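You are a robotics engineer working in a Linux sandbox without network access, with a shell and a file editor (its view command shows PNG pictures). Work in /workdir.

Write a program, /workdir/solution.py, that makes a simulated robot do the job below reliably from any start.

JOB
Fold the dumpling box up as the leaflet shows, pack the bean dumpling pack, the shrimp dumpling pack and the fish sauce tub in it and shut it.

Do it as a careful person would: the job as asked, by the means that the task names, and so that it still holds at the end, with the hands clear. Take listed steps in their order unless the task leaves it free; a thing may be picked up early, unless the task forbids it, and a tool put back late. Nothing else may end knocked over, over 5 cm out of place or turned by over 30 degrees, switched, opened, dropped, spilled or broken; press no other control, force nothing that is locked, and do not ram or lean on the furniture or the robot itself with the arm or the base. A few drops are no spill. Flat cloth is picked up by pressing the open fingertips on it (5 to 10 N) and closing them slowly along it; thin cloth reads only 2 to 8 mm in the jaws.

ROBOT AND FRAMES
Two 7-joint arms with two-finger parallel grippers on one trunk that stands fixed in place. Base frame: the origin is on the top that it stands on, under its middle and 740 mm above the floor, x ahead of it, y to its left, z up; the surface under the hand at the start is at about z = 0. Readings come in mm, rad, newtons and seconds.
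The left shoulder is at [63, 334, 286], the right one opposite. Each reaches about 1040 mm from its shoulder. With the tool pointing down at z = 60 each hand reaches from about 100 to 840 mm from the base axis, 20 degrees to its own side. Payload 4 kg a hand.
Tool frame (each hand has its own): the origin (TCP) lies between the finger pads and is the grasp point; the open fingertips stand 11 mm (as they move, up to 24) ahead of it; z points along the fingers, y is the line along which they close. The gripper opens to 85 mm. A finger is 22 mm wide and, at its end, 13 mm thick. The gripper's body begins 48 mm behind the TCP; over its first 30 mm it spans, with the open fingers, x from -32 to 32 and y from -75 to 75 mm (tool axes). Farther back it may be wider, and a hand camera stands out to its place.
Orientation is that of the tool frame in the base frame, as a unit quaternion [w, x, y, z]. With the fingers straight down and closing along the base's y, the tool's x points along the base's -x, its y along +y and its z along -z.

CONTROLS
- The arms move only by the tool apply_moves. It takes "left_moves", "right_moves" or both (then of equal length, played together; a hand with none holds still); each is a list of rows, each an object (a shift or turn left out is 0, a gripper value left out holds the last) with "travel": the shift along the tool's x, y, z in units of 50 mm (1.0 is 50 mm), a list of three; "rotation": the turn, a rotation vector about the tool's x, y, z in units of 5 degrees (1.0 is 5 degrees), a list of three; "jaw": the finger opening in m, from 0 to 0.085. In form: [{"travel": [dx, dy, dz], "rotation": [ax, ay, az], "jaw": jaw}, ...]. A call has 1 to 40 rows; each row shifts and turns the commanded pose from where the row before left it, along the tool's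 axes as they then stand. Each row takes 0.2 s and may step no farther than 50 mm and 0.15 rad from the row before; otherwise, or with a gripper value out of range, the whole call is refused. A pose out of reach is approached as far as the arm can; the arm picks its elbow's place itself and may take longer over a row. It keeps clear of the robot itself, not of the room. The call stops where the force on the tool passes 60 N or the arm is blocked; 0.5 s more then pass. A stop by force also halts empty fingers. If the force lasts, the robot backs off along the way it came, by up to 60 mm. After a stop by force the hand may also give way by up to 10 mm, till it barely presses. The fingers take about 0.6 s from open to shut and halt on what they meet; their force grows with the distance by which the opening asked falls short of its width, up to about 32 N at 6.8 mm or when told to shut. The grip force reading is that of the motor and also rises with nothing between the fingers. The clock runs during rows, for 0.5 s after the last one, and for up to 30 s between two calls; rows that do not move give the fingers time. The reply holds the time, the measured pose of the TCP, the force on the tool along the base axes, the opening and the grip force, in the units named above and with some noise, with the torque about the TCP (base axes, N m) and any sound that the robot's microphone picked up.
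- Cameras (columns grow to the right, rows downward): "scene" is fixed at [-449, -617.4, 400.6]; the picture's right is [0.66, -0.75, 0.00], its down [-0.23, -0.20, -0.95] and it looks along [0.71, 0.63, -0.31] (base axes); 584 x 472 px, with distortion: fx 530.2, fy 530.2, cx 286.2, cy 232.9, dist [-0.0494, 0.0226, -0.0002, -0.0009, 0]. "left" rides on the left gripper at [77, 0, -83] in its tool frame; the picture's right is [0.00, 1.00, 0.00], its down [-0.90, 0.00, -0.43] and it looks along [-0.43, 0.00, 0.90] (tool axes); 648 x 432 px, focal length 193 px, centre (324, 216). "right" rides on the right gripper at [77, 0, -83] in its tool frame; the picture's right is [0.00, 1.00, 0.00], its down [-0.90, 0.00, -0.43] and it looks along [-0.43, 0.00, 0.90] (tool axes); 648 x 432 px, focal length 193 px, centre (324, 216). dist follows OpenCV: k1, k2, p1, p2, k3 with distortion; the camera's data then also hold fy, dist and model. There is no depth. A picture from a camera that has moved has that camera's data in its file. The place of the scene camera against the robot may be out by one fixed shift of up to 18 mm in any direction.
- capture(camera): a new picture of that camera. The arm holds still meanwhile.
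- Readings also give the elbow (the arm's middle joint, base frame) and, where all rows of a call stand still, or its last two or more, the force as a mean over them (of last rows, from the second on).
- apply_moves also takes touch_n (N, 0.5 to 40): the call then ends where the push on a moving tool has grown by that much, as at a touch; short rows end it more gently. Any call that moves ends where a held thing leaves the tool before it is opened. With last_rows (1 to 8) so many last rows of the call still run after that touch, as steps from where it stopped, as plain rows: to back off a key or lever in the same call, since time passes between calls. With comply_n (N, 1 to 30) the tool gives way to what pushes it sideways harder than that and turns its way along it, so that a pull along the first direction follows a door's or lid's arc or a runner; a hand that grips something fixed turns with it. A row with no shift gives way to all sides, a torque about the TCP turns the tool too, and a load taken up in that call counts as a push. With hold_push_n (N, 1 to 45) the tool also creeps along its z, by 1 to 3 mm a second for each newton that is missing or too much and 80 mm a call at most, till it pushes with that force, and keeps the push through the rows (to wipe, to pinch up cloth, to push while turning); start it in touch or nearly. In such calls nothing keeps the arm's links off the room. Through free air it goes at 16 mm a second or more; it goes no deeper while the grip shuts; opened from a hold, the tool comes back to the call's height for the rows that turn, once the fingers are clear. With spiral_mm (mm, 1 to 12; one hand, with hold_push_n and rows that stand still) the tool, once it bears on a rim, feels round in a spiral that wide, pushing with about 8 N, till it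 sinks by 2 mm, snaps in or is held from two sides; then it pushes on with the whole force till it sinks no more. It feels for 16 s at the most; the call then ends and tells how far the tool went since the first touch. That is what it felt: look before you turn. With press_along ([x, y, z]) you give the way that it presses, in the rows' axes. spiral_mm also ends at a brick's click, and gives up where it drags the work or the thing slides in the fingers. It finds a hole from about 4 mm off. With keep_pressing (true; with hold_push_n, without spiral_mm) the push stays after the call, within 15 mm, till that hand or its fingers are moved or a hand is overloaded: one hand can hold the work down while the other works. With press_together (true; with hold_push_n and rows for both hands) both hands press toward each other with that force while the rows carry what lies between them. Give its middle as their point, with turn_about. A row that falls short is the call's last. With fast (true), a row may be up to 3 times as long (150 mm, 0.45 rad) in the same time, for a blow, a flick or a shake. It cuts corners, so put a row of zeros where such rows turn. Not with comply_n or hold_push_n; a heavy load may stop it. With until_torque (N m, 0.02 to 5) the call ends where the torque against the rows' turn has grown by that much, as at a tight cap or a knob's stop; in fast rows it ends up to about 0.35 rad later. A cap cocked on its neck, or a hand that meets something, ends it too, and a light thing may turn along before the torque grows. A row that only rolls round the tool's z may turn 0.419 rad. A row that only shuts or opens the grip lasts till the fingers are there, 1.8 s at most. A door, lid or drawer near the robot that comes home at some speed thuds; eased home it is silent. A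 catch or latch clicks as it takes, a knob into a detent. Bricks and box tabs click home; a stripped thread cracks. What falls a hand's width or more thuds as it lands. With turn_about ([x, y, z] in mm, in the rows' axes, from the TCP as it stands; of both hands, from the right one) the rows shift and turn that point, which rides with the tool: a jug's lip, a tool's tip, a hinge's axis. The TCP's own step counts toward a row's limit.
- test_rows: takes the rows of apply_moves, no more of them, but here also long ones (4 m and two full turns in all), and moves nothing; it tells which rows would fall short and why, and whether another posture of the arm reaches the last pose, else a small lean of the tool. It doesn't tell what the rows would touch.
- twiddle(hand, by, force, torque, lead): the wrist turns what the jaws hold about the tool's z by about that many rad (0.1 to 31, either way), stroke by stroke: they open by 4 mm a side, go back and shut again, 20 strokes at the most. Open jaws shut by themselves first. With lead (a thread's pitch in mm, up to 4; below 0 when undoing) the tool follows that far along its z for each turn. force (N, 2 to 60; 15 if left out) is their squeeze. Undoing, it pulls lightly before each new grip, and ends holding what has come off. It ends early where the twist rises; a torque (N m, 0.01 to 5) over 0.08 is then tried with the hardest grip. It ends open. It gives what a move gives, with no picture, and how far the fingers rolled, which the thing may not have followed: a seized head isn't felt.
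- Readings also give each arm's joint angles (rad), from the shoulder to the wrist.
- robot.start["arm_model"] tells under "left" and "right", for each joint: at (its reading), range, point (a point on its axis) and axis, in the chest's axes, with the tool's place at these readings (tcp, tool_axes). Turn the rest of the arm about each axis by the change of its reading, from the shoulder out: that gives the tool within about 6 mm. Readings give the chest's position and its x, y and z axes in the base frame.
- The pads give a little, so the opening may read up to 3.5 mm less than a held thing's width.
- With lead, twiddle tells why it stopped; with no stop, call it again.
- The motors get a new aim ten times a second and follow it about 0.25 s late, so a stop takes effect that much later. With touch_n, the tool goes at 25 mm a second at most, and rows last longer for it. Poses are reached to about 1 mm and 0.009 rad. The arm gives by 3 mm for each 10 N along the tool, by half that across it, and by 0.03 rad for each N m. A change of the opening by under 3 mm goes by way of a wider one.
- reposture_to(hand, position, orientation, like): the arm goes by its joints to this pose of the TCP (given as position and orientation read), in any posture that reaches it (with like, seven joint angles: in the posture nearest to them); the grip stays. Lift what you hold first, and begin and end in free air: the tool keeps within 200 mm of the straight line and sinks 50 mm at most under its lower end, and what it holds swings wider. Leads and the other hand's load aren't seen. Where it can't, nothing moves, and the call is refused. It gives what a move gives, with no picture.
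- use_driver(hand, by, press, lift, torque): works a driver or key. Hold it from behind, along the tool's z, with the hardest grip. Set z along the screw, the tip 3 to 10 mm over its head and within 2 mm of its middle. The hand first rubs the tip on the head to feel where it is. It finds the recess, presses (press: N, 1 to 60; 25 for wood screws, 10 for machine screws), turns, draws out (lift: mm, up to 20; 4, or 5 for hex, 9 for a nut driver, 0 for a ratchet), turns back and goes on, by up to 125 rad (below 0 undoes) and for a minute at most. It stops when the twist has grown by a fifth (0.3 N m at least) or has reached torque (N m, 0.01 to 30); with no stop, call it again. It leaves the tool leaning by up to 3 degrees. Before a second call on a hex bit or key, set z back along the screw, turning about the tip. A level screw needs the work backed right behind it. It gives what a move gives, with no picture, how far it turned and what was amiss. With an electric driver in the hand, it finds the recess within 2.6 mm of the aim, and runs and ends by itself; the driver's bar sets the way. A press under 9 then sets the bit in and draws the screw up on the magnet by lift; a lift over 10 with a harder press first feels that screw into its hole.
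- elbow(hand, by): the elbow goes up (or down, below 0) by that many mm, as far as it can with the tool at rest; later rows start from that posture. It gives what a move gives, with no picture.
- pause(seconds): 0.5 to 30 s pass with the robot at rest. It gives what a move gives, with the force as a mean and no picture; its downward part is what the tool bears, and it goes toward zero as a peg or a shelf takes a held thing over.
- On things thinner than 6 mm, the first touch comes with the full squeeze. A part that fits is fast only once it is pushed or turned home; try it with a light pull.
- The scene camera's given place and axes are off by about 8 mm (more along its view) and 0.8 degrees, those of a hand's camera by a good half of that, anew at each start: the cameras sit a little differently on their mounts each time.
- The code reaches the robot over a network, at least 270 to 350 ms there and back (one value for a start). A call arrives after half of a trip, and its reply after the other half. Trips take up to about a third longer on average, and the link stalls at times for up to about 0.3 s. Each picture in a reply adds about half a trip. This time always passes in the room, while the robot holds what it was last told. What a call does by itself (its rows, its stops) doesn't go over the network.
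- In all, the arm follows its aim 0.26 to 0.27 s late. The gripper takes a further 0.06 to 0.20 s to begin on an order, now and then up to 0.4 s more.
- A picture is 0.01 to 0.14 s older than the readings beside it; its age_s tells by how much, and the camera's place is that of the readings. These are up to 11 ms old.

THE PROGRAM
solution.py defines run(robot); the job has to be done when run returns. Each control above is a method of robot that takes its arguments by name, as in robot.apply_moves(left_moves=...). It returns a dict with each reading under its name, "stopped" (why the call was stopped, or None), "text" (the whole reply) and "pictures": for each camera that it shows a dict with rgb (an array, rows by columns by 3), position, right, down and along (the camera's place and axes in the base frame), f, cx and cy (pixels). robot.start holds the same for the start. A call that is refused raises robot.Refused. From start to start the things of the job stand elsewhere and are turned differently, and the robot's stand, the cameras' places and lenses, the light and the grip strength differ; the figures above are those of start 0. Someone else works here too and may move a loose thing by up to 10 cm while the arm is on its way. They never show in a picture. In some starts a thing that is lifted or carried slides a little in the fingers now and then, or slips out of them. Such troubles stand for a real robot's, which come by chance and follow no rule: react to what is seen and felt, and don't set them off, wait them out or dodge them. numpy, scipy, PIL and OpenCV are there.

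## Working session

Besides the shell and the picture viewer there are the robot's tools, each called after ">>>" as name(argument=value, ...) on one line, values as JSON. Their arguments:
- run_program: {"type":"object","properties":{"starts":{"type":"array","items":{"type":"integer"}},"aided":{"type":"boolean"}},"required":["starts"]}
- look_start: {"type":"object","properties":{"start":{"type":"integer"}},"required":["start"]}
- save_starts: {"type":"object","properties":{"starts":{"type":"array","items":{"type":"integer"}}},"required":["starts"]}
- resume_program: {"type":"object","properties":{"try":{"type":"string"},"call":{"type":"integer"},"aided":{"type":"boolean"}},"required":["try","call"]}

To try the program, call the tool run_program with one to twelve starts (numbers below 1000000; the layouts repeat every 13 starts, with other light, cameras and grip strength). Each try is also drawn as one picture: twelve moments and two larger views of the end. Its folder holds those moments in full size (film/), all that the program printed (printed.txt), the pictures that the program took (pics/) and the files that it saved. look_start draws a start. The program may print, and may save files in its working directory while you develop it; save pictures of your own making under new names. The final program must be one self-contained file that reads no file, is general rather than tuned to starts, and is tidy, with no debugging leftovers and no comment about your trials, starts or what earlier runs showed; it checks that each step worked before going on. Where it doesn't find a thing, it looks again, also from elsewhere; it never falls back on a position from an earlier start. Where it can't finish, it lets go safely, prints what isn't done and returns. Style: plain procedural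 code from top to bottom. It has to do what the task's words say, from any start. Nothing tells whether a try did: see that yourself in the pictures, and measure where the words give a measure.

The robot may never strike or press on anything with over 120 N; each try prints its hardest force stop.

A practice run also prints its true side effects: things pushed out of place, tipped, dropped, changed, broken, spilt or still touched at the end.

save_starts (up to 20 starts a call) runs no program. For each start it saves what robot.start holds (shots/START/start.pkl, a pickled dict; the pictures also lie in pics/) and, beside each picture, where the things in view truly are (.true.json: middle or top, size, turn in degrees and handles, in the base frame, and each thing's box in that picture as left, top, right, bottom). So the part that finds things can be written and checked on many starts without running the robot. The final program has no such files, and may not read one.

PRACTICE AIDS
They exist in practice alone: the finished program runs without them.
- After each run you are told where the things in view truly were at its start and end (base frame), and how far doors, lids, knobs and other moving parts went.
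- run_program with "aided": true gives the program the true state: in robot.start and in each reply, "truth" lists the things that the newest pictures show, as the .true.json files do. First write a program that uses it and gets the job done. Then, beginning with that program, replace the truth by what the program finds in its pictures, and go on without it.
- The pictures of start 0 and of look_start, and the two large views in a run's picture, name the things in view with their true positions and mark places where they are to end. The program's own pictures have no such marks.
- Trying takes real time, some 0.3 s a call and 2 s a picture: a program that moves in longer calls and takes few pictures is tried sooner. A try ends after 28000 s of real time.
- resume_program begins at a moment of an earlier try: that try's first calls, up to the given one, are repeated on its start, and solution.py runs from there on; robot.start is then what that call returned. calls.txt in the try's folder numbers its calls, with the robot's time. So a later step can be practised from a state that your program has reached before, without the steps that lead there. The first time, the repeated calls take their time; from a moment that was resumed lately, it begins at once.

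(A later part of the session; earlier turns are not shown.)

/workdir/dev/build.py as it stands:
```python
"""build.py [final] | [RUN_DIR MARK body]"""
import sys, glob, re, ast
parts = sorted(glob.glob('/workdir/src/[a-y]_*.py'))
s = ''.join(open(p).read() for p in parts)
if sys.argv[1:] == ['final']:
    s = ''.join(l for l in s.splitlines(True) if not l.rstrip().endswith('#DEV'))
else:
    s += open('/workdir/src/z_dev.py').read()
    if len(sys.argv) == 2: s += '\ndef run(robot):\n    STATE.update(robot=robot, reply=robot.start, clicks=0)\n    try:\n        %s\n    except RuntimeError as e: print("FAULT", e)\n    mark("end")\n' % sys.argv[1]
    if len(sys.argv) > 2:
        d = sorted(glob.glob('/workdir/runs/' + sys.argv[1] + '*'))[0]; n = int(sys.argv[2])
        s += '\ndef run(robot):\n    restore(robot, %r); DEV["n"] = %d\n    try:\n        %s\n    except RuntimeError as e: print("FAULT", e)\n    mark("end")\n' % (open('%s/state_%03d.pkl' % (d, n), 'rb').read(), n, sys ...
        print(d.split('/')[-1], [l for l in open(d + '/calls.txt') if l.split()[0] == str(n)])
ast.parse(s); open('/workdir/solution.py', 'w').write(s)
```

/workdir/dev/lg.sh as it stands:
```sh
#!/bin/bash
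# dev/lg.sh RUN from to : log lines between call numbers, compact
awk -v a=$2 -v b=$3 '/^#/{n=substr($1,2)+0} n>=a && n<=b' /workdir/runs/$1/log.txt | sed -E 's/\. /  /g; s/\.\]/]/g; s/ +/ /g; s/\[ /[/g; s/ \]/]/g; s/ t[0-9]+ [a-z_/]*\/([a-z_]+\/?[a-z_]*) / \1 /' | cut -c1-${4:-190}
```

>>> run_program(starts=[1041,1044,1042,1055,1029,1050], aided=true)

```text
start 1041: the program ran to its end; ended at 1225 s after 473 calls; force stops 0; side effects: none; picture: runs/081_start1041/film.png
truly, at the start (base frame, mm): dumpling box middle [123.0, 165.0, 1.0], turned -99.0 degrees; bean dumpling pack middle [178.0, -255.0, 9.0], turned 60.0 degrees; dumpling box inside top [127.0, 164.0, 2.0], turned -99.0 degrees; shrimp dumpling pack middle [78.0, -226.0, 9.0], turned 120.0 degrees; fish sauce tub middle [164.0, -104.0, 9.0], turned -105.0 degrees; leaflet middle [355.0, -289.0, 133.0], turned -95.0 degrees; dumpling box tuck flap middle [377.0, 126.0, 1.0], turned to -0.0 degrees (shut 90.0, open 0.0); dumpling box lid middle [295.0, 138.0, 1.0], turned to -0.0 degrees (shut 90.0, open 0.0); dumpling box right lid wing middle [280.0, 36.0, 1.0], turned to 0.0 degrees (shut 90.0, open 0.0); dumpling box left lid wing middle [311.0, 240.0, 1.0], turned to 0.0 degrees (shut 90.0, open 0.0); dumpling box back wall middle [209.0, 151.0, 1.0], turned to -0.0 degrees (shut 90.0, open 0.0); dumpling box right back ear middle [191.0, 46.0, 1.0], turned to 0.0 degrees (shut 90.0, open 0.0); dumpling box left back ear middle [224.0, 258.0, 1.0], turned to 0.0 degrees (shut 90.0, open 0.0); dumpling box right outer wall middle [105.0, 46.0, 1.0], turned to -0.0 degrees (shut 90.0, open 0.0); dumpling box right wall top middle [99.0, 10.0, 1.0], turned to 0.0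 degrees (shut 90.0, open 0.0); dumpling box left outer wall middle [141.0, 283.0, 1.0], turned to -0.0 degrees (shut 90.0, open 0.0)
truly, at the end (base frame, mm): dumpling box left wall top middle [435.0, 437.0, 69.0], turned to 91.3 degrees (shut 90.0, open 0.0); dumpling box lid middle [443.0, 354.0, 69.0], turned to 93.0 degrees (shut 90.0, open 0.0); dumpling box left lid wing middle [439.0, 428.0, 44.0], turned to 97.1 degrees (shut 90.0, open 0.0); dumpling box tuck flap middle [389.0, 351.0, 38.0], turned to 86.5 degrees (shut 90.0, open 0.0); dumpling box front wall middle [385.0, 351.0, 35.0], turned to 90.6 degrees (shut 90.0, open 0.0); dumpling box left inner wall middle [435.0, 434.0, 36.0], turned to 88.1 degrees (shut 90.0, open 0.0); dumpling box left outer wall middle [435.0, 439.0, 35.0], turned to 89.6 degrees (shut 90.0, open 0.0); dumpling box right wall top middle [442.0, 270.0, 69.0], turned to 89.2 degrees (shut 90.0, open 0.0); dumpling box back wall middle [494.0, 356.0, 35.0], turned to 87.0 degrees (shut 90.0, open 0.0); dumpling box right lid wing middle [446.0, 279.0, 44.0], turned to 96.8 degrees (shut 90.0, open 0.0); dumpling box right inner wall middle [442.0, 273.0, 36.0], turned to 90.1 degrees (shut 90.0, open 0.0); dumpling box right outer wall middle [442.0, 267.0, 35.0], turned to 89.6 degrees (shut 90.0, open 0.0)
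truly, parts that move: dumpling box tuck flap turns from 90 (shut) to 0 (open) degrees: -0 at the start, -0 to 113.3 on the way, 86.5 at the end; dumpling box lid turns from 90 (shut) to 0 (open) degrees: -0 at the start, -2.5 to 93 on the way, 93 at the end; dumpling box right lid wing turns from 90 (shut) to 0 (open) degrees: 0 at the start, 0 to 172 on the way, 96.8 at the end; dumpling box left lid wing turns from 90 (shut) to 0 (open) degrees: 0 at the start, 0 to 172 on the way, 97.1 at the end; dumpling box back wall turns from 90 (shut) to 0 (open) degrees: -0 at the start, -0.1 to 90.2 on the way, 87 at the end; dumpling box right back ear turns from 90 (shut) to 0 (open) degrees: 0 at the start, 0 to 172 on the way, 89.5 at the end; dumpling box left back ear turns from 90 (shut) to 0 (open) degrees: 0 at the start, 0 to 172 on the way, 89.5 at the end; dumpling box right outer wall turns from 90 (shut) to 0 (open) degrees: -0 at the start, -0.1 to 90.4 on the way, 89.6 at the end
The box is folded, packed and shut.

start 1044: the program ran to its end; ended at 1009 s after 409 calls; force stops 0; side effects: none; picture: runs/081_start1044/film.png
truly, at the start (base frame, mm): dumpling box middle [51.0, 159.0, 1.0], turned -54.0 degrees; bean dumpling pack middle [43.0, -212.0, 9.0], turned 77.0 degrees; dumpling box inside top [54.0, 162.0, 2.0], turned -54.0 degrees; shrimp dumpling pack middle [182.0, -133.0, 9.0], turned -177.0 degrees; fish sauce tub middle [148.0, -301.0, 9.0], turned 4.0 degrees; leaflet middle [362.0, -221.0, 133.0], turned -85.0 degrees; dumpling box right lid wing middle [253.0, 178.0, 1.0], turned to 0.0 degrees (shut 90.0, open 0.0); dumpling box right back ear middle [183.0, 123.0, 1.0], turned to 0.0 degrees (shut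 90.0, open 0.0); dumpling box right inner wall middle [163.0, 4.0, 1.0], turned to 0.0 degrees (shut 90.0, open 0.0); dumpling box right wall top middle [142.0, 33.0, 1.0], turned to 0.0 degrees (shut 90.0, open 0.0); dumpling box right outer wall middle [121.0, 62.0, 1.0], turned to -0.0 degrees (shut 90.0, open 0.0); dumpling box lid middle [192.0, 261.0, 1.0], turned to -0.0 degrees (shut 90.0, open 0.0)
truly, at the end (base frame, mm): dumpling box left wall top middle [441.0, 430.0, 69.0], turned to 95.3 degrees (shut 90.0, open 0.0); dumpling box lid middle [445.0, 346.0, 68.0], turned to 91.9 degrees (shut 90.0, open 0.0); dumpling box left lid wing middle [444.0, 421.0, 43.0], turned to 96.7 degrees (shut 90.0, open 0.0); dumpling box tuck flap middle [392.0, 346.0, 37.0], turned to 87.5 degrees (shut 90.0, open 0.0); dumpling box front wall middle [389.0, 345.0, 35.0], turned to 89.2 degrees (shut 90.0, open 0.0); dumpling box left inner wall middle [442.0, 427.0, 35.0], turned to 84.1 degrees (shut 90.0, open 0.0); dumpling box left outer wall middle [441.0, 432.0, 35.0], turned to 89.6 degrees (shut 90.0, open 0.0); dumpling box right wall top middle [444.0, 263.0, 69.0], turned to 91.0 degrees (shut 90.0, open 0.0); dumpling box back wall middle [497.0, 347.0, 35.0], turned to 88.9 degrees (shut 90.0, open 0.0); dumpling box right lid wing middle [446.0, 272.0, 43.0], turned to 96.4 degrees (shut 90.0, open 0.0); dumpling box right inner wall middle [444.0, 265.0, 36.0], turned to 88.3 degrees (shut 90.0, open 0.0); dumpling box right outer wall middle [444.0, 260.0, 35.0], turned to 89.6 degrees (shut 90.0, open 0.0); leaflet middle [362.0, -221.0, 133.0], turned -85.0 degrees
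truly, parts that move: dumpling box right lid wing turns from 90 (shut) to 0 (open) degrees: 0 at the start, 0 to 172 on the way, 96.4 at the end; dumpling box right back ear turns from 90 (shut) to 0 (open) degrees: 0 at the start, 0 to 172 on the way, 89.5 at the end; dumpling box right inner wall turns from 90 (shut) to 0 (open) degrees: 0 at the start, -0.1 to 106.7 on the way, 88.3 at the end; dumpling box right wall top turns from 90 (shut) to 0 (open) degrees: 0 at the start, -0.1 to 103.2 on the way, 91 at the end; dumpling box right outer wall turns from 90 (shut) to 0 (open) degrees: -0 at the start, -0 to 90.4 on the way, 89.6 at the end; dumpling box lid turns from 90 (shut) to 0 (open) degrees: -0 at the start, -4.3 to 91.9 on the way, 91.9 at the end; dumpling box back wall turns from 90 (shut) to 0 (open) degrees: -0 at the start, -0.1 to 90.2 on the way, 88.9 at the end; dumpling box right front ear turns from 90 (shut) to 0 (open) degrees: -0 at the start, -0 to 172.1 on the way, 89.5 at the end
The box is folded, packed and shut.

start 1042: the program ran to its end; ended at 1046 s after 398 calls; force stops 0; side effects: none; picture: runs/081_start1042/film.png
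truly, at the start (base frame, mm): dumpling box middle [70.0, 164.0, 1.0], turned -109.0 degrees; bean dumpling pack middle [114.0, -64.0, 9.0], turned -71.0 degrees; dumpling box inside top [74.0, 163.0, 2.0], turned -109.0 degrees; shrimp dumpling pack middle [121.0, -166.0, 9.0], turned -157.0 degrees; fish sauce tub middle [9.0, -230.0, 9.0], turned -99.0 degrees; leaflet middle [343.0, -206.0, 133.0], turned -90.0 degrees; dumpling box tuck flap middle [314.0, 82.0, 1.0], turned to -0.0 degrees (shut 90.0, open 0.0); dumpling box left lid wing middle [268.0, 206.0, 1.0], turned to 0.0 degrees (shut 90.0, open 0.0); dumpling box lid middle [235.0, 109.0, 1.0], turned to -0.0 degrees (shut 90.0, open 0.0); dumpling box left back ear middle [186.0, 238.0, 1.0], turned to 0.0 degrees (shut 90.0, open 0.0); dumpling box back wall middle [153.0, 136.0, 1.0], turned to -0.0 degrees (shut 90.0, open 0.0); dumpling box right lid wing middle [203.0, 11.0, 1.0], turned to 0.0 degrees (shut 90.0, open 0.0); dumpling box right back ear middle [117.0, 35.0, 1.0], turned to 0.0 degrees (shut 90.0, open 0.0); dumpling box left outer wall middle [108.0, 278.0, 1.0], turned to -0.0 degrees (shut 90.0, open 0.0); dumpling box left wall top middle [120.0, 312.0, 1.0], turned to 0.0 degrees (shut 90.0, open 0.0); dumpling box left inner wall middle [131.0, 346.0, 1.0], turned to 0.0 degrees (shut 90.0, open 0.0)
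truly, at the end (base frame, mm): dumpling box middle [395.0, 396.0, 1.0], turned -90.0 degrees; bean dumpling pack middle [398.0, 397.0, 11.0], turned 172.0 degrees; dumpling box inside top [399.0, 396.0, 2.0], turned -90.0 degrees; shrimp dumpling pack middle [398.0, 396.0, 28.0], turned -8.0 degrees; fish sauce tub middle [213.0, -140.0, 20.0], turned 88.0 degrees; dumpling box tuck flap middle [447.0, 396.0, 205.0], turned to 0.3 degrees (shut 90.0, open 0.0); dumpling box lid middle [448.0, 396.0, 121.0], turned to 0.6 degrees (shut 90.0, open 0.0); dumpling box left lid wing middle [448.0, 499.0, 122.0], turned to 0.9 degrees (shut 90.0, open 0.0); dumpling box right lid wing middle [448.0, 293.0, 122.0], turned to 0.8 degrees (shut 90.0, open 0.0); dumpling box left wall top middle [395.0, 480.0, 69.0], turned to 91.1 degrees (shut 90.0, open 0.0); dumpling box right wall top middle [395.0, 312.0, 69.0], turned to 88.4 degrees (shut 90.0, open 0.0); dumpling box front wall middle [341.0, 396.0, 35.0], turned to 88.8 degrees (shut 90.0, open 0.0); dumpling box right front ear middle [365.0, 312.0, 34.0], turned to 89.6 degrees (shut 90.0, open 0.0); dumpling box left inner wall middle [395.0, 477.0, 36.0], turned to 89.2 degrees (shut 90.0, open 0.0); dumpling box right inner wall middle [395.0, 315.0, 36.0], turned to 91.0 degrees (shut 90.0, open 0.0); dumpling box left outer wall middle [395.0, 482.0, 35.0], turned to 89.6 degrees (shut 90.0, open 0.0)
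truly, parts that move: dumpling box tuck flap turns from 90 (shut) to 0 (open) degrees: -0 at the start, -0 to 0.5 on the way, 0.3 at the end; dumpling box left lid wing turns from 90 (shut) to 0 (open) degrees: 0 at the start, 0 to 1.1 on the way, 0.9 at the end; dumpling box lid turns from 90 (shut) to 0 (open) degrees: -0 at the start, -0.1 to 1.7 on the way, 0.6 at the end; dumpling box left back ear turns from 90 (shut) to 0 (open) degrees: 0 at the start, 0 to 172 on the way, 89.5 at the end; dumpling box back wall turns from 90 (shut) to 0 (open) degrees: -0 at the start, -0.1 to 90.1 on the way, 90 at the end; dumpling box right lid wing turns from 90 (shut) to 0 (open) degrees: 0 at the start, 0 to 1.1 on the way, 0.8 at the end; dumpling box right back ear turns from 90 (shut) to 0 (open) degrees: 0 at the start, 0 to 172 on the way, 89.5 at the end; dumpling box left outer wall turns from 90 (shut) to 0 (open) degrees: -0 at the start, -0.2 to 90.4 on the way, 89.6 at the end
Stopped: the fish sauce tub could not be put in the box. Not done: pack the three items; shut the lid

start 1055: the program ran to its end; ended at 992 s after 384 calls; force stops 0; side effects: none; picture: runs/081_start1055/film.png
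truly, at the start (base frame, mm): dumpling box middle [70.0, 164.0, 1.0], turned -109.0 degrees; bean dumpling pack middle [114.0, -64.0, 9.0], turned -71.0 degrees; dumpling box inside top [74.0, 163.0, 2.0], turned -109.0 degrees; shrimp dumpling pack middle [121.0, -166.0, 9.0], turned -157.0 degrees; fish sauce tub middle [9.0, -230.0, 9.0], turned -99.0 degrees; leaflet middle [343.0, -206.0, 133.0], turned -90.0 degrees; dumpling box tuck flap middle [314.0, 82.0, 1.0], turned to -0.0 degrees (shut 90.0, open 0.0); dumpling box left lid wing middle [268.0, 206.0, 1.0], turned to 0.0 degrees (shut 90.0, open 0.0); dumpling box lid middle [235.0, 109.0, 1.0], turned to -0.0 degrees (shut 90.0, open 0.0); dumpling box left back ear middle [186.0, 238.0, 1.0], turned to 0.0 degrees (shut 90.0, open 0.0); dumpling box back wall middle [153.0, 136.0, 1.0], turned to -0.0 degrees (shut 90.0, open 0.0); dumpling box right lid wing middle [203.0, 11.0, 1.0], turned to 0.0 degrees (shut 90.0, open 0.0); dumpling box right back ear middle [117.0, 35.0, 1.0], turned to 0.0 degrees (shut 90.0, open 0.0); dumpling box left outer wall middle [108.0, 278.0, 1.0], turned to -0.0 degrees (shut 90.0, open 0.0); dumpling box left wall top middle [120.0, 312.0, 1.0], turned to 0.0 degrees (shut 90.0, open 0.0); dumpling box left inner wall middle [131.0, 346.0, 1.0], turned to 0.0 degrees (shut 90.0, open 0.0)
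truly, at the end (base frame, mm): dumpling box middle [395.0, 398.0, 1.0], turned -90.0 degrees; dumpling box left wall top middle [394.0, 482.0, 69.0], turned to 92.5 degrees (shut 90.0, open 0.0); dumpling box lid middle [396.0, 398.0, 69.0], turned to 90.8 degrees (shut 90.0, open 0.0); dumpling box left lid wing middle [396.0, 473.0, 43.0], turned to 96.7 degrees (shut 90.0, open 0.0); dumpling box tuck flap middle [344.0, 398.0, 37.0], turned to 88.7 degrees (shut 90.0, open 0.0); dumpling box front wall middle [341.0, 398.0, 35.0], turned to 89.3 degrees (shut 90.0, open 0.0); dumpling box left inner wall middle [395.0, 479.0, 35.0], turned to 86.9 degrees (shut 90.0, open 0.0); dumpling box left outer wall middle [394.0, 484.0, 35.0], turned to 89.6 degrees (shut 90.0, open 0.0); dumpling box right wall top middle [395.0, 315.0, 69.0], turned to 88.9 degrees (shut 90.0, open 0.0); dumpling box right lid wing middle [396.0, 325.0, 43.0], turned to 99.8 degrees (shut 90.0, open 0.0); dumpling box back wall middle [448.0, 399.0, 35.0], turned to 89.6 degrees (shut 90.0, open 0.0); dumpling box right inner wall middle [395.0, 317.0, 36.0], turned to 90.4 degrees (shut 90.0, open 0.0); dumpling box right outer wall middle [395.0, 312.0, 35.0], turned to 89.6 degrees (shut 90.0, open 0.0)
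truly, parts that move: dumpling box tuck flap turns from 90 (shut) to 0 (open) degrees: -0 at the start, -0 to 113.1 on the way, 88.7 at the end; dumpling box left lid wing turns from 90 (shut) to 0 (open) degrees: 0 at the start, 0 to 172 on the way, 96.7 at the end; dumpling box lid turns from 90 (shut) to 0 (open) degrees: -0 at the start, -2.3 to 90.8 on the way, 90.8 at the end; dumpling box left back ear turns from 90 (shut) to 0 (open) degrees: 0 at the start, 0 to 172 on the way, 89.5 at the end; dumpling box back wall turns from 90 (shut) to 0 (open) degrees: -0 at the start, -0.1 to 90.1 on the way, 89.6 at the end; dumpling box right lid wing turns from 90 (shut) to 0 (open) degrees: 0 at the start, 0 to 172 on the way, 99.8 at the end; dumpling box right back ear turns from 90 (shut) to 0 (open) degrees: 0 at the start, 0 to 172 on the way, 89.5 at the end; dumpling box left outer wall turns from 90 (shut) to 0 (open) degrees: -0 at the start, -0.1 to 90.3 on the way, 89.6 at the end
The box is folded, packed and shut.

start 1029: the program ran to its end; ended at 907 s after 365 calls; force stops 0; side effects: order box flap is still touched; picture: runs/081_start1029/film.png
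truly, at the start (base frame, mm): dumpling box middle [70.0, 164.0, 1.0], turned -109.0 degrees; bean dumpling pack middle [114.0, -64.0, 9.0], turned -71.0 degrees; shrimp dumpling pack middle [121.0, -166.0, 9.0], turned -157.0 degrees; fish sauce tub middle [9.0, -230.0, 9.0], turned -99.0 degrees; dumpling box left lid wing middle [268.0, 206.0, 1.0], turned to 0.0 degrees (shut 90.0, open 0.0); dumpling box tuck flap middle [314.0, 82.0, 1.0], turned to -0.0 degrees (shut 90.0, open 0.0); dumpling box lid middle [235.0, 109.0, 1.0], turned to -0.0 degrees (shut 90.0, open 0.0); leaflet middle [343.0, -206.0, 133.0], turned -90.0 degrees; dumpling box left back ear middle [186.0, 238.0, 1.0], turned to 0.0 degrees (shut 90.0, open 0.0); dumpling box back wall middle [153.0, 136.0, 1.0], turned to -0.0 degrees (shut 90.0, open 0.0); dumpling box right lid wing middle [203.0, 11.0, 1.0], turned to 0.0 degrees (shut 90.0, open 0.0); dumpling box left outer wall middle [108.0, 278.0, 1.0], turned to -0.0 degrees (shut 90.0, open 0.0); dumpling box left wall top middle [120.0, 312.0, 1.0], turned to 0.0 degrees (shut 90.0, open 0.0); dumpling box left inner wall middle [131.0, 346.0, 1.0], turned to 0.0 degrees (shut 90.0, open 0.0); dumpling box right back ear middle [117.0, 35.0, 1.0], turned to 0.0 degrees (shut 90.0, open 0.0); dumpling box right outer wall middle [32.0, 50.0, 1.0], turned to -0.0 degrees (shut 90.0, open 0.0)
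truly, at the end (base frame, mm): dumpling box middle [325.0, 391.0, 1.0], turned -89.0 degrees; bean dumpling pack middle [328.0, 393.0, 11.0], turned 173.0 degrees; dumpling box inside top [329.0, 391.0, 2.0], turned -89.0 degrees; shrimp dumpling pack middle [327.0, 393.0, 28.0], turned -6.0 degrees; fish sauce tub middle [327.0, 394.0, 46.0], turned -76.0 degrees; dumpling box tuck flap middle [286.0, 390.0, 147.0], turned to 49.2 degrees (shut 90.0, open 0.0); dumpling box left lid wing middle [331.0, 464.0, 92.0], turned to 99.7 degrees (shut 90.0, open 0.0); dumpling box left wall top middle [323.0, 474.0, 69.0], turned to 90.6 degrees (shut 90.0, open 0.0); dumpling box lid middle [351.0, 391.0, 108.0], turned to 47.2 degrees (shut 90.0, open 0.0); dumpling box right lid wing middle [333.0, 316.0, 92.0], turned to 96.3 degrees (shut 90.0, open 0.0); dumpling box front wall middle [271.0, 390.0, 35.0], turned to 89.2 degrees (shut 90.0, open 0.0); dumpling box left outer wall middle [323.0, 477.0, 35.0], turned to 89.6 degrees (shut 90.0, open 0.0); dumpling box left inner wall middle [323.0, 472.0, 36.0], turned to 88.8 degrees (shut 90.0, open 0.0); dumpling box right wall top middle [326.0, 307.0, 69.0], turned to 89.8 degrees (shut 90.0, open 0.0); dumpling box right inner wall middle [326.0, 310.0, 36.0], turned to 89.6 degrees (shut 90.0, open 0.0); dumpling box right outer wall middle [326.0, 305.0, 35.0], turned to 89.6 degrees (shut 90.0, open 0.0)
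truly, parts that move: dumpling box left lid wing turns from 90 (shut) to 0 (open) degrees: 0 at the start, 0 to 172 on the way, 99.7 at the end; dumpling box tuck flap turns from 90 (shut) to 0 (open) degrees: -0 at the start, -0 to 63.6 on the way, 49.2 at the end; dumpling box lid turns from 90 (shut) to 0 (open) degrees: -0 at the start, -1.7 to 47.2 on the way, 47.2 at the end; dumpling box left back ear turns from 90 (shut) to 0 (open) degrees: 0 at the start, 0 to 172 on the way, 89.5 at the end; dumpling box back wall turns from 90 (shut) to 0 (open) degrees: -0 at the start, -0.2 to 90.1 on the way, 83.8 at the end; dumpling box right lid wing turns from 90 (shut) to 0 (open) degrees: 0 at the start, 0 to 172 on the way, 96.3 at the end; dumpling box left outer wall turns from 90 (shut) to 0 (open) degrees: -0 at the start, -0.1 to 90.4 on the way, 89.6 at the end; dumpling box left wall top turns from 90 (shut) to 0 (open) degrees: 0 at the start, 0 to 103 on the way, 90.6 at the end
Stopped: an arm could not go its way. Not done: shut the lid
The right hand could not be drawn back.

start 1050: the program ran to its end; ended at 991 s after 394 calls; force stops 0; side effects: none; picture: runs/081_start1050/film.png
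truly, at the start (base frame, mm): dumpling box middle [144.0, 151.0, 1.0], turned -105.0 degrees; bean dumpling pack middle [27.0, -220.0, 9.0], turned -80.0 degrees; dumpling box inside top [147.0, 150.0, 2.0], turned -105.0 degrees; shrimp dumpling pack middle [147.0, -188.0, 9.0], turned 92.0 degrees; fish sauce tub middle [236.0, -163.0, 9.0], turned 120.0 degrees; leaflet middle [397.0, -276.0, 133.0], turned -90.0 degrees; dumpling box tuck flap middle [392.0, 84.0, 1.0], turned to -0.0 degrees (shut 90.0, open 0.0); dumpling box left lid wing middle [339.0, 206.0, 1.0], turned to 0.0 degrees (shut 90.0, open 0.0); dumpling box lid middle [311.0, 106.0, 1.0], turned to -0.0 degrees (shut 90.0, open 0.0); dumpling box left back ear middle [254.0, 232.0, 1.0], turned to 0.0 degrees (shut 90.0, open 0.0); dumpling box back wall middle [228.0, 129.0, 1.0], turned to -0.0 degrees (shut 90.0, open 0.0); dumpling box right lid wing middle [285.0, 6.0, 1.0], turned to 0.0 degrees (shut 90.0, open 0.0); dumpling box right back ear middle [199.0, 26.0, 1.0], turned to 0.0 degrees (shut 90.0, open 0.0); dumpling box left outer wall middle [175.0, 267.0, 1.0], turned to -0.0 degrees (shut 90.0, open 0.0); dumpling box left wall top middle [184.0, 302.0, 1.0], turned to 0.0 degrees (shut 90.0, open 0.0)
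truly, at the end (base frame, mm): dumpling box left wall top middle [443.0, 428.0, 69.0], turned to 90.5 degrees (shut 90.0, open 0.0); dumpling box lid middle [446.0, 344.0, 68.0], turned to 92.2 degrees (shut 90.0, open 0.0); dumpling box left lid wing middle [446.0, 419.0, 43.0], turned to 95.7 degrees (shut 90.0, open 0.0); dumpling box tuck flap middle [393.0, 344.0, 37.0], turned to 87.3 degrees (shut 90.0, open 0.0); dumpling box front wall middle [390.0, 344.0, 35.0], turned to 90.4 degrees (shut 90.0, open 0.0); dumpling box left inner wall middle [443.0, 425.0, 36.0], turned to 88.9 degrees (shut 90.0, open 0.0); dumpling box left outer wall middle [443.0, 430.0, 35.0], turned to 89.6 degrees (shut 90.0, open 0.0); dumpling box right wall top middle [444.0, 260.0, 69.0], turned to 91.9 degrees (shut 90.0, open 0.0); dumpling box back wall middle [498.0, 344.0, 35.0], turned to 88.5 degrees (shut 90.0, open 0.0); dumpling box right lid wing middle [446.0, 269.0, 43.0], turned to 96.1 degrees (shut 90.0, open 0.0); dumpling box right inner wall middle [444.0, 263.0, 35.0], turned to 87.5 degrees (shut 90.0, open 0.0); dumpling box right outer wall middle [444.0, 258.0, 35.0], turned to 89.6 degrees (shut 90.0, open 0.0)
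truly, parts that move: dumpling box tuck flap turns from 90 (shut) to 0 (open) degrees: -0 at the start, -0 to 113.3 on the way, 87.3 at the end; dumpling box left lid wing turns from 90 (shut) to 0 (open) degrees: 0 at the start, 0 to 172 on the way, 95.7 at the end; dumpling box lid turns from 90 (shut) to 0 (open) degrees: -0 at the start, -3.6 to 92.2 on the way, 92.2 at the end; dumpling box left back ear turns from 90 (shut) to 0 (open) degrees: 0 at the start, 0 to 172 on the way, 89.5 at the end; dumpling box back wall turns from 90 (shut) to 0 (open) degrees: -0 at the start, -0.1 to 90.1 on the way, 88.5 at the end; dumpling box right lid wing turns from 90 (shut) to 0 (open) degrees: 0 at the start, 0 to 172 on the way, 96.1 at the end; dumpling box right back ear turns from 90 (shut) to 0 (open) degrees: 0 at the start, 0 to 172 on the way, 89.5 at the end; dumpling box left outer wall turns from 90 (shut) to 0 (open) degrees: -0 at the start, -0.2 to 90.4 on the way, 89.6 at the end
The box is folded, packed and shut.
```

```bash
cd /workdir && grep -n MARK runs/081_start1029/log.txt | tail -5; n=$(grep "MARK.*crease_tuck" runs/081_start1029/log.txt | awk '{print $2}'); dev/lg.sh 081_start1029 $n 999 330
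```

```text
290:MARK 246 pack_items
377:MARK 307 crease_wings
413:MARK 340 crease_tuck_flap
423:MARK 349 curl_tuck_flap
427:MARK 351 fault
#340 PIC crease_wings/crease_wing
 >> angle {'right wing': 80} [-2438 -2083 -1387 -440 0 0]
MARK 340 crease_tuck_flap
#341 slide_box bw=90 fw=91 lbe=90 lfe=90 liw=89 llw=100 low=90 lwt=91 rlw=96 B[312 404 2] y1 t1 | l [-137.6 62.9 70.7] e[0.9 0.3 0.1] F[0.2 0.1 -0.1] g1.8 
#342 fake_go bw=90 fw=91 lbe=90 lfe=90 liw=89 llw=100 low=90 lwt=91 rfe=90 rwt=90 B[312 404 1] y1 t0 | r [-19.6 -170.2 259.6] e[0.4 -0.2 -0.4] F[-0.3 0.3 -0.6] g85.1 
#343 fake_go bw=90 fw=91 lbe=90 lfe=90 liw=89 llw=100 low=90 lwt=91 rfe=90 B[312 404 1] y1 t0 | r [44.1 -53.4 275.5] e[-0.7 0.9 0.3] F[0.5 0.3 0.1] g60.4 
#344 fake_go bw=90 fw=91 lbe=90 lfe=90 liw=89 llw=100 low=90 lwt=91 rlw=96 B[312 404 1] y1 t0 | r [63.2 -24.9 225.4] e[0 1.3 -0] F[0.4 0.1 -0.2] g60.4 
#345 fake_go bw=84 fw=90 lbe=90 lfe=90 liw=89 llw=100 low=90 lwt=91 l=-2 rlw=96 tf=21 B[313 404 2] y1 t1 | r [59.9 -26.1 225.5] e[-0.9 0.1 0.2] F[-1.2 -0.6 0.1] g1.9 
#346 fake_go bw=84 fw=90 lbe=90 lfe=90 liw=89 llw=100 low=90 lwt=91 rlw=96 tf=64 B[312 403 1] y1 t0 | r [27.4 -26.9 202] e[-0.5 -0.8 0.2] F[-0.9 -0.9 0.2] g1.9 
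#347 fake_go bw=84 fw=90 lbe=90 lfe=90 liw=89 llw=100 low=90 lwt=91 l=-2 rlw=96 tf=28 B[313 403 1] y0 t0 | r [56.1 -26.7 224] e[0.8 -0.4 0.4] F[-0.2 0.6 0.1] g1.9 
#348 fake_go bw=84 fw=90 lbe=90 lfe=90 liw=89 llw=100 low=90 lwt=91 l=-1 rlw=96 tf=28 B[312 404 1] y1 t0 | r [55.8 -26.6 224.5] e[0.5 -0.3 0.9] F[0.2 0.1 -0.1] g30.0 
#349 fake_go bw=84 fw=90 lbe=90 lfe=90 liw=89 llw=100 low=90 lwt=91 l=-1 rlw=96 tf=28 B[312 404 1] y1 t0 | r [38.5 -53.1 268.4] e[0.8 -1.2 -0.5] F[0.5 0.2 -0.5] g30.0 
MARK 349 curl_tuck_flap
#350 fake_go bw=84 fw=90 lbe=90 lfe=90 liw=89 llw=100 low=90 lwt=91 l=-1 rlw=96 tf=28 B[312 404 1] y1 t0 | r [78 -30.4 235.5] e[-1.2 -0.4 -0.6] F[0.4 0.3 -0.2] g0.0 
FUMBLE curl
#351 fake_go bw=84 fw=89 lbe=90 lfe=90 liw=89 llw=106 low=90 lwt=91 l=46 rlw=96 tf=46 B[313 403 1] y1 t0 | r [-62 -29.9 180.8] e[-18.8 -0.2 1.4] F[0.9 0 1.4] g0.0 ['right hand out of reach, approached as far as the arm can: row 23 (row 23: the arm would meet the other arm; s']
MARK 351 fault
#352 fake_go fw=89 lbe=90 lfe=90 liw=89 llw=106 low=90 lwt=91 l=46 rlw=96 rwt=90 tf=46 B[320 400 1] y-4 t0 | l [-52.8 61.4 70.8] e[0.1 0 0.1] F[-0.1 -0.2 -0.2] g42.0 
#353 fake_go fw=89 lbe=90 lfe=90 liw=89 llw=104 low=90 lwt=91 l=46 rlw=96 rwt=90 tf=47 B[320 400 1] y-4 t0 | l [-52.8 66.7 77.3] e[0 0.7 0] F[0.4 0.4 0.5] g42.0 
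#354 fake_go fw=89 lfe=90 liw=89 llw=100 low=90 lwt=91 l=45 rfe=90 rlw=96 rwt=90 tf=48 B[320 400 1] y-4 t0 | l [-53.4 100.6 166.8] e[-0.2 -0.2 0.4] F[0.2 -0.3 0.5] g42.0 
#355 fake_go fw=89 lbe=90 lfe=90 liw=89 llw=100 low=90 lwt=91 l=47 rlw=96 rwt=90 tf=49 B[325 391 1] y1 t0 | r [-61.9 -30.4 181.1] e[0.2 -0.6 0.2] F[-0.2 -0.2 0.8] g39.9 
#356 fake_go fw=89 lbe=90 lfe=90 liw=89 llw=100 low=90 lwt=91 l=47 rlw=96 rwt=90 tf=49 B[325 391 1] y1 t0 | r [-61.9 -30.4 181.1] e[3 3 -6.6] F[-0.6 0.1 1.1] g39.9 ['right hand out of reach, approached as far as the arm can: row 1 (row 1: the arm would meet the other arm; sho']
```

```bash
cd /workdir && grep -A70 "FUMBLE side" runs/081_start1042/log.txt | grep -v WRIST | sed -E 's/\. /  /g; s/ +/ /g; s/ t[0-9]+ [a-z_/]*\/([a-z_]+\/?[a-z_]*) / \1 /; s/ bw=.* t[0-9]+ \|/ |/' | grep -E "PIC|>>|slide" | cut -c1-200 | head -50; grep -c "on side" runs/081_start10{41,42,50}/log.txt; grep "on side" runs/081_start10{41,42,50}/log.txt | sort | uniq -c
```

```text
#270 PIC pack_items/fake_pack/pack_item/find_item ('bean', [398.0, 397.0, 11.0], 172.0, 0) ('shri', [398.0, 396.0, 28.0], -8.0, 0) ('fish', [213.0, -140.0, 20.0], 88.0, 79)
 >> tub -180.0 -430.0 0.0 0.01 0.0 0.0
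#272 PIC pack_items/fake_pack/pack_item/find_item ('bean', [398.0, 397.0, 11.0], 172.0, 0) ('shri', [398.0, 396.0, 28.0], -8.0, 0) ('fish', [213.0, -140.0, 20.0], 88.0, 79)
 >> tub -180.0 -430.0 0.0 0.01 0.0 0.0
#274 PIC pack_items/fake_pack/pack_item/find_item ('bean', [398.0, 397.0, 11.0], 172.0, 0) ('shri', [398.0, 396.0, 28.0], -8.0, 0) ('fish', [213.0, -140.0, 20.0], 88.0, 79)
 >> tub -180.0 -430.0 -0.0 0.01 66.619354 0.0
#276 PIC pack_items/fake_pack/pack_item/find_item ('bean', [398.0, 397.0, 11.0], 172.0, 0) ('shri', [398.0, 396.0, 28.0], -8.0, 0) ('fish', [213.0, -140.0, 20.0], 88.0, 79)
 >> tub -180.0 -430.0 0.0 0.01 18.45048 -0.06405413
#278 PIC pack_items/fake_pack/pack_item/find_item ('bean', [398.0, 397.0, 11.0], 172.0, 0) ('shri', [398.0, 396.0, 28.0], -8.0, 0) ('fish', [213.0, -140.0, 20.0], 88.0, 79)
 >> tub -180.0 -430.0 0.0 0.01 0.0 0.0
#282 PIC pack_items/fake_pack/pack_item/lies_in_box ('bean', [398.0, 397.0, 11.0], 172.0, 0) ('shri', [398.0, 396.0, 28.0], -8.0, 0) ('fish', [213.0, -140.0, 20.0], 88.0, 79)
 >> tub 309.79247755016286 311.4494269100188 0.0 0.01 93.933 0.0
 >> tub 309.79247755016286 311.4494269100188 0.0 0.01 91.10578 0.0
 >> tub 309.79247755016286 311.4494269100188 0.0 0.01 90.867386 0.0
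#284 PIC pack_items/fake_pack/pack_item/lies_in_box ('bean', [398.0, 397.0, 11.0], 172.0, 0) ('shri', [398.0, 396.0, 28.0], -8.0, 0) ('fish', [213.0, -140.0, 20.0], 88.0, 79)
 >> tub 309.79247755016286 311.4494269100188 0.0 0.01 96.39527 0.0
 >> tub 309.79247755016286 311.4494269100188 0.0 0.01 94.604515 0.0
 >> tub 309.79247755016286 311.4494269100188 0.0 0.01 91.61882 0.0
#287 PIC pack_items/fake_pack/pack_item/find_item ('bean', [398.0, 397.0, 11.0], 172.0, 0) ('shri', [398.0, 396.0, 28.0], -8.0, 0) ('fish', [213.0, -140.0, 20.0], 88.0, 79)
 >> tub -180.0 -430.0 0.0 0.01 0.0 0.0
 >> on side None
#289 PIC pack_items/fake_pack/pack_item/find_item ('bean', [398.0, 397.0, 11.0], 172.0, 0) ('shri', [398.0, 396.0, 28.0], -8.0, 0) ('fish', [213.0, -140.0, 20.0], 88.0, 79)
 >> tub -180.0 -430.0 -0.0 0.01 64.635 -0.61547756
 >> on side None
#291 PIC pack_items/fake_pack/pack_item/find_item ('bean', [398.0, 397.0, 11.0], 172.0, 0) ('shri', [398.0, 396.0, 28.0], -8.0, 0) ('fish', [213.0, -140.0, 20.0], 88.0, 79)
 >> tub -180.0 -430.0 -0.0 0.01 18.099995 -0.049345195
 >> on side None
#293 PIC pack_items/fake_pack/pack_item/find_item ('bean', [398.0, 397.0, 11.0], 172.0, 0) ('shri', [398.0, 396.0, 28.0], -8.0, 0) ('fish', [213.0, -140.0, 20.0], 88.0, 79)
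 >> tub -180.0 -430.0 0.0 0.01 0.0 0.0
 >> on side None
#295 PIC pack_items/fake_pack/pack_item/find_item ('bean', [398.0, 397.0, 11.0], 172.0, 0) ('shri', [398.0, 396.0, 28.0], -8.0, 0) ('fish', [213.0, -140.0, 20.0], 88.0, 79)
 >> tub -180.0 -430.0 0.0 0.01 0.0 0.0
 >> on side None
#299 PIC pack_items/fake_pack/pack_item/lies_in_box ('bean', [398.0, 397.0, 11.0], 172.0, 0) ('shri', [398.0, 396.0, 28.0], -8.0, 0) ('fish', [213.0, -140.0, 20.0], 88.0, 79)
 >> tub 309.79247755016286 311.4494269100188 0.0 0.01 93.34617 0.0
 >> tub 309.79247755016286 311.4494269100188 0.0 0.01 91.42199 0.0
 >> tub 309.79247755016286 311.4494269100188 0.0 0.01 90.99195 0.0
#301 PIC pack_items/fake_pack/pack_item/lies_in_box ('bean', [398.0, 397.0, 11.0], 172.0, 0) ('shri', [398.0, 396.0, 28.0], -8.0, 0) ('fish', [213.0, -140.0, 20.0], 88.0, 79)
 >> tub 309.79247755016286 311.4494269100188 0.0 0.01 96.48539 0.0
runs/081_start1041/log.txt:1
runs/081_start1042/log.txt:30
runs/081_start1050/log.txt:2
      1 runs/081_start1041/log.txt:  >> on side [ 218. -138.    0.]
     30 runs/081_start1042/log.txt:  >> on side None
      1 runs/081_start1050/log.txt:  >> on side [ 215. -141.    0.]
      1 runs/081_start1050/log.txt:  >> on side [ 219.7 -138.7   -6. ]
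```

```bash
cd /workdir && python3 dev/build.py final && cp solution.py tmp/final_082.py && rm -rf tmp/src_082 && cp -r src tmp/src_082 && wc solution.py && grep -nE "trace|DEV|truth|open\(|pickle|mark\(|log\(" solution.py; python3 -m pyflakes solution.py 2>&1 | head; python3 - <<'E'
import ast,re
s=open('/workdir/solution.py').read(); t=ast.parse(s)
for n in t.body:
    names=[n.name] if isinstance(n,ast.FunctionDef) else [x.id for x in getattr(n,'targets',[]) if isinstance(x,ast.Name)]
    for name in names:
        if len(re.findall(r'\b%s\b'%name,s))<2: print('unused',name)
print(max(map(len,s.split('\n'))))
E
```

```text
 1234  7370 55729 solution.py
280:    r, g, b = np.log(rgb).transpose(2, 0, 1)
python3.13: No module named pyflakes
unused run
134
```

>>> run_program(starts=[6000,6001,6002,6003,6004,6005,6006,6007,6008,6009,6010,6011], aided=false)

```text
start 6000: the program ran to its end; ended at 811 s after 348 calls; force stops 0; side effects: none; picture: runs/082_start6000/film.png
truly, at the start (base frame, mm): dumpling box middle [93.0, 166.0, 1.0], turned -87.0 degrees; bean dumpling pack middle [34.0, -218.0, 9.0], turned 121.0 degrees; shrimp dumpling pack middle [172.0, -230.0, 9.0], turned -20.0 degrees; fish sauce tub middle [198.0, -25.0, 9.0], turned -121.0 degrees; leaflet middle [355.0, -297.0, 133.0], turned -93.0 degrees; dumpling box tuck flap middle [350.0, 180.0, 1.0], turned to -0.0 degrees (shut 90.0, open 0.0); dumpling box lid middle [267.0, 175.0, 1.0], turned to -0.0 degrees (shut 90.0, open 0.0); dumpling box left lid wing middle [262.0, 278.0, 1.0], turned to 0.0 degrees (shut 90.0, open 0.0); dumpling box right lid wing middle [273.0, 72.0, 1.0], turned to 0.0 degrees (shut 90.0, open 0.0); dumpling box back wall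 middle [181.0, 171.0, 1.0], turned to -0.0 degrees (shut 90.0, open 0.0); dumpling box left back ear middle [173.0, 277.0, 1.0], turned to 0.0 degrees (shut 90.0, open 0.0); dumpling box right back ear middle [185.0, 64.0, 1.0], turned to 0.0 degrees (shut 90.0, open 0.0); dumpling box right inner wall middle [104.0, -26.0, 1.0], turned to 0.0 degrees (shut 90.0, open 0.0); dumpling box right wall top middle [102.0, 10.0, 1.0], turned to 0.0 degrees (shut 90.0, open 0.0)
truly, at the end (base frame, mm): dumpling box left wall top middle [440.0, 429.0, 69.0], turned to 90.1 degrees (shut 90.0, open 0.0); dumpling box lid middle [445.0, 345.0, 69.0], turned to 92.2 degrees (shut 90.0, open 0.0); dumpling box left lid wing middle [443.0, 419.0, 43.0], turned to 98.7 degrees (shut 90.0, open 0.0); dumpling box tuck flap middle [392.0, 344.0, 37.0], turned to 87.3 degrees (shut 90.0, open 0.0); dumpling box front wall middle [389.0, 344.0, 35.0], turned to 90.7 degrees (shut 90.0, open 0.0); dumpling box left inner wall middle [440.0, 426.0, 36.0], turned to 89.3 degrees (shut 90.0, open 0.0); dumpling box left outer wall middle [440.0, 431.0, 35.0], turned to 89.6 degrees (shut 90.0, open 0.0); dumpling box right wall top middle [443.0, 262.0, 69.0], turned to 87.6 degrees (shut 90.0, open 0.0); dumpling box back wall middle [496.0, 346.0, 35.0], turned to 88.3 degrees (shut 90.0, open 0.0); dumpling box right lid wing middle [446.0, 270.0, 43.0], turned to 95.3 degrees (shut 90.0, open 0.0); dumpling box right inner wall middle [443.0, 265.0, 36.0], turned to 91.7 degrees (shut 90.0, open 0.0); dumpling box right outer wall middle [443.0, 259.0, 35.0], turned to 89.6 degrees (shut 90.0, open 0.0)
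truly, parts that move: dumpling box tuck flap turns from 90 (shut) to 0 (open) degrees: -0 at the start, -0 to 113.2 on the way, 87.3 at the end; dumpling box lid turns from 90 (shut) to 0 (open) degrees: -0 at the start, -1.3 to 92.2 on the way, 92.2 at the end; dumpling box left lid wing turns from 90 (shut) to 0 (open) degrees: 0 at the start, 0 to 172 on the way, 98.7 at the end; dumpling box right lid wing turns from 90 (shut) to 0 (open) degrees: 0 at the start, 0 to 172 on the way, 95.3 at the end; dumpling box back wall turns from 90 (shut) to 0 (open) degrees: -0 at the start, -0.1 to 90.1 on the way, 88.3 at the end; dumpling box left back ear turns from 90 (shut) to 0 (open) degrees: 0 at the start, 0 to 172 on the way, 89.5 at the end; dumpling box right back ear turns from 90 (shut) to 0 (open) degrees: 0 at the start, 0 to 172 on the way, 89.5 at the end; dumpling box right inner wall turns from 90 (shut) to 0 (open) degrees: 0 at the start, 0 to 106.4 on the way, 91.7 at the end
The box is folded, packed and shut.

start 6001: the program ran to its end; ended at 797 s after 343 calls; force stops 0; side effects: none; picture: runs/082_start6001/film.png
truly, at the start (base frame, mm): dumpling box middle [74.0, 175.0, 1.0], turned -97.0 degrees; bean dumpling pack middle [161.0, -211.0, 9.0], turned 97.0 degrees; dumpling box inside top [78.0, 174.0, 2.0], turned -97.0 degrees; shrimp dumpling pack middle [18.0, -190.0, 9.0], turned 109.0 degrees; fish sauce tub middle [140.0, -99.0, 9.0], turned 84.0 degrees; leaflet middle [387.0, -250.0, 133.0], turned -93.0 degrees; dumpling box tuck flap middle [329.0, 142.0, 1.0], turned to -0.0 degrees (shut 90.0, open 0.0); dumpling box left lid wing middle [260.0, 255.0, 1.0], turned to 0.0 degrees (shut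 90.0, open 0.0); dumpling box lid middle [247.0, 153.0, 1.0], turned to -0.0 degrees (shut 90.0, open 0.0); dumpling box right lid wing middle [234.0, 50.0, 1.0], turned to 0.0 degrees (shut 90.0, open 0.0); dumpling box left back ear middle [173.0, 270.0, 1.0], turned to 0.0 degrees (shut 90.0, open 0.0); dumpling box back wall middle [161.0, 164.0, 1.0], turned to -0.0 degrees (shut 90.0, open 0.0)
truly, at the end (base frame, mm): dumpling box left wall top middle [444.0, 428.0, 69.0], turned to 90.0 degrees (shut 90.0, open 0.0); dumpling box lid middle [446.0, 344.0, 69.0], turned to 91.2 degrees (shut 90.0, open 0.0); dumpling box left lid wing middle [446.0, 420.0, 43.0], turned to 95.3 degrees (shut 90.0, open 0.0); dumpling box tuck flap middle [394.0, 344.0, 37.0], turned to 88.4 degrees (shut 90.0, open 0.0); dumpling box front wall middle [391.0, 344.0, 35.0], turned to 90.3 degrees (shut 90.0, open 0.0); dumpling box left inner wall middle [444.0, 425.0, 36.0], turned to 89.4 degrees (shut 90.0, open 0.0); dumpling box left outer wall middle [444.0, 430.0, 35.0], turned to 89.6 degrees (shut 90.0, open 0.0); dumpling box right wall top middle [445.0, 261.0, 69.0], turned to 89.3 degrees (shut 90.0, open 0.0); dumpling box back wall middle [498.0, 345.0, 35.0], turned to 89.4 degrees (shut 90.0, open 0.0); dumpling box right lid wing middle [446.0, 269.0, 43.0], turned to 95.3 degrees (shut 90.0, open 0.0); dumpling box right inner wall middle [445.0, 264.0, 36.0], turned to 90.1 degrees (shut 90.0, open 0.0); dumpling box right outer wall middle [445.0, 258.0, 35.0], turned to 89.6 degrees (shut 90.0, open 0.0); leaflet middle [387.0, -250.0, 133.0], turned -93.0 degrees
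truly, parts that move: dumpling box tuck flap turns from 90 (shut) to 0 (open) degrees: -0 at the start, -0 to 113.7 on the way, 88.4 at the end; dumpling box left lid wing turns from 90 (shut) to 0 (open) degrees: 0 at the start, 0 to 172 on the way, 95.3 at the end; dumpling box lid turns from 90 (shut) to 0 (open) degrees: -0 at the start, -1.8 to 91.2 on the way, 91.2 at the end; dumpling box right lid wing turns from 90 (shut) to 0 (open) degrees: 0 at the start, 0 to 172 on the way, 95.3 at the end; dumpling box left back ear turns from 90 (shut) to 0 (open) degrees: 0 at the start, 0 to 172 on the way, 89.5 at the end; dumpling box back wall turns from 90 (shut) to 0 (open) degrees: -0 at the start, -0.1 to 90.1 on the way, 89.4 at the end; dumpling box right back ear turns from 90 (shut) to 0 (open) degrees: 0 at the start, 0 to 172 on the way, 89.5 at the end; dumpling box right inner wall turns from 90 (shut) to 0 (open) degrees: 0 at the start, 0 to 106.7 on the way, 90.1 at the end
The box is folded, packed and shut.

start 6002: the program ran to its end; ended at 900 s after 388 calls; force stops 0; side effects: none; picture: runs/082_start6002/film.png
truly, at the start (base frame, mm): dumpling box middle [150.0, 163.0, 1.0], turned -70.0 degrees; bean dumpling pack middle [8.0, -183.0, 9.0], turned -171.0 degrees; shrimp dumpling pack middle [190.0, -103.0, 9.0], turned 21.0 degrees; fish sauce tub middle [102.0, -209.0, 9.0], turned 138.0 degrees; leaflet middle [370.0, -218.0, 133.0], turned -92.0 degrees; dumpling box tuck flap middle [391.0, 252.0, 1.0], turned to -0.0 degrees (shut 90.0, open 0.0); dumpling box right lid wing middle [349.0, 126.0, 1.0], turned to 0.0 degrees (shut 90.0, open 0.0); dumpling box lid middle [313.0, 223.0, 1.0],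 turned to -0.0 degrees (shut 90.0, open 0.0); dumpling box right back ear middle [268.0, 92.0, 1.0], turned to 0.0 degrees (shut 90.0, open 0.0); dumpling box back wall middle [232.0, 193.0, 1.0], turned to -0.0 degrees (shut 90.0, open 0.0); dumpling box left lid wing middle [278.0, 320.0, 1.0], turned to 0.0 degrees (shut 90.0, open 0.0); dumpling box left back ear middle [194.0, 293.0, 1.0], turned to 0.0 degrees (shut 90.0, open 0.0); dumpling box right outer wall middle [191.0, 50.0, 1.0], turned to -0.0 degrees (shut 90.0, open 0.0); dumpling box right wall top middle [204.0, 16.0, 1.0], turned to 0.0 degrees (shut 90.0, open 0.0); dumpling box right inner wall middle [216.0, -17.0, 1.0], turned to 0.0 degrees (shut 90.0, open 0.0); dumpling box left outer wall middle [109.0, 276.0, 1.0], turned to -0.0 degrees (shut 90.0, open 0.0)
truly, at the end (base frame, mm): dumpling box left wall top middle [444.0, 433.0, 69.0], turned to 92.0 degrees (shut 90.0, open 0.0); dumpling box lid middle [446.0, 349.0, 69.0], turned to 91.0 degrees (shut 90.0, open 0.0); dumpling box left lid wing middle [445.0, 424.0, 43.0], turned to 95.3 degrees (shut 90.0, open 0.0); dumpling box tuck flap middle [393.0, 349.0, 38.0], turned to 88.6 degrees (shut 90.0, open 0.0); dumpling box front wall middle [391.0, 349.0, 35.0], turned to 90.5 degrees (shut 90.0, open 0.0); dumpling box left inner wall middle [444.0, 430.0, 35.0], turned to 87.4 degrees (shut 90.0, open 0.0); dumpling box left outer wall middle [444.0, 435.0, 35.0], turned to 89.6 degrees (shut 90.0, open 0.0); dumpling box right wall top middle [444.0, 265.0, 69.0], turned to 89.8 degrees (shut 90.0, open 0.0); dumpling box back wall middle [498.0, 349.0, 35.0], turned to 89.2 degrees (shut 90.0, open 0.0); dumpling box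 right lid wing middle [446.0, 274.0, 43.0], turned to 95.4 degrees (shut 90.0, open 0.0); dumpling box right inner wall middle [444.0, 268.0, 36.0], turned to 89.6 degrees (shut 90.0, open 0.0); dumpling box right outer wall middle [444.0, 263.0, 35.0], turned to 89.6 degrees (shut 90.0, open 0.0); leaflet middle [370.0, -218.0, 133.0], turned -92.0 degrees
truly, parts that move: dumpling box tuck flap turns from 90 (shut) to 0 (open) degrees: -0 at the start, -0 to 113.6 on the way, 88.6 at the end; dumpling box right lid wing turns from 90 (shut) to 0 (open) degrees: 0 at the start, 0 to 172 on the way, 95.4 at the end; dumpling box lid turns from 90 (shut) to 0 (open) degrees: -0 at the start, -1.7 to 91 on the way, 91 at the end; dumpling box right back ear turns from 90 (shut) to 0 (open) degrees: 0 at the start, 0 to 172 on the way, 89.5 at the end; dumpling box back wall turns from 90 (shut) to 0 (open) degrees: -0 at the start, -0.1 to 90.1 on the way, 89.2 at the end; dumpling box left lid wing turns from 90 (shut) to 0 (open) degrees: 0 at the start, 0 to 172 on the way, 95.3 at the end; dumpling box left back ear turns from 90 (shut) to 0 (open) degrees: 0 at the start, 0 to 172 on the way, 89.5 at the end; dumpling box right outer wall turns from 90 (shut) to 0 (open) degrees: -0 at the start, -0.9 to 90.4 on the way, 89.6 at the end
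The box is folded, packed and shut.

start 6003: the program ran to its end; ended at 829 s after 353 calls; force stops 0; side effects: none; picture: runs/082_start6003/film.png
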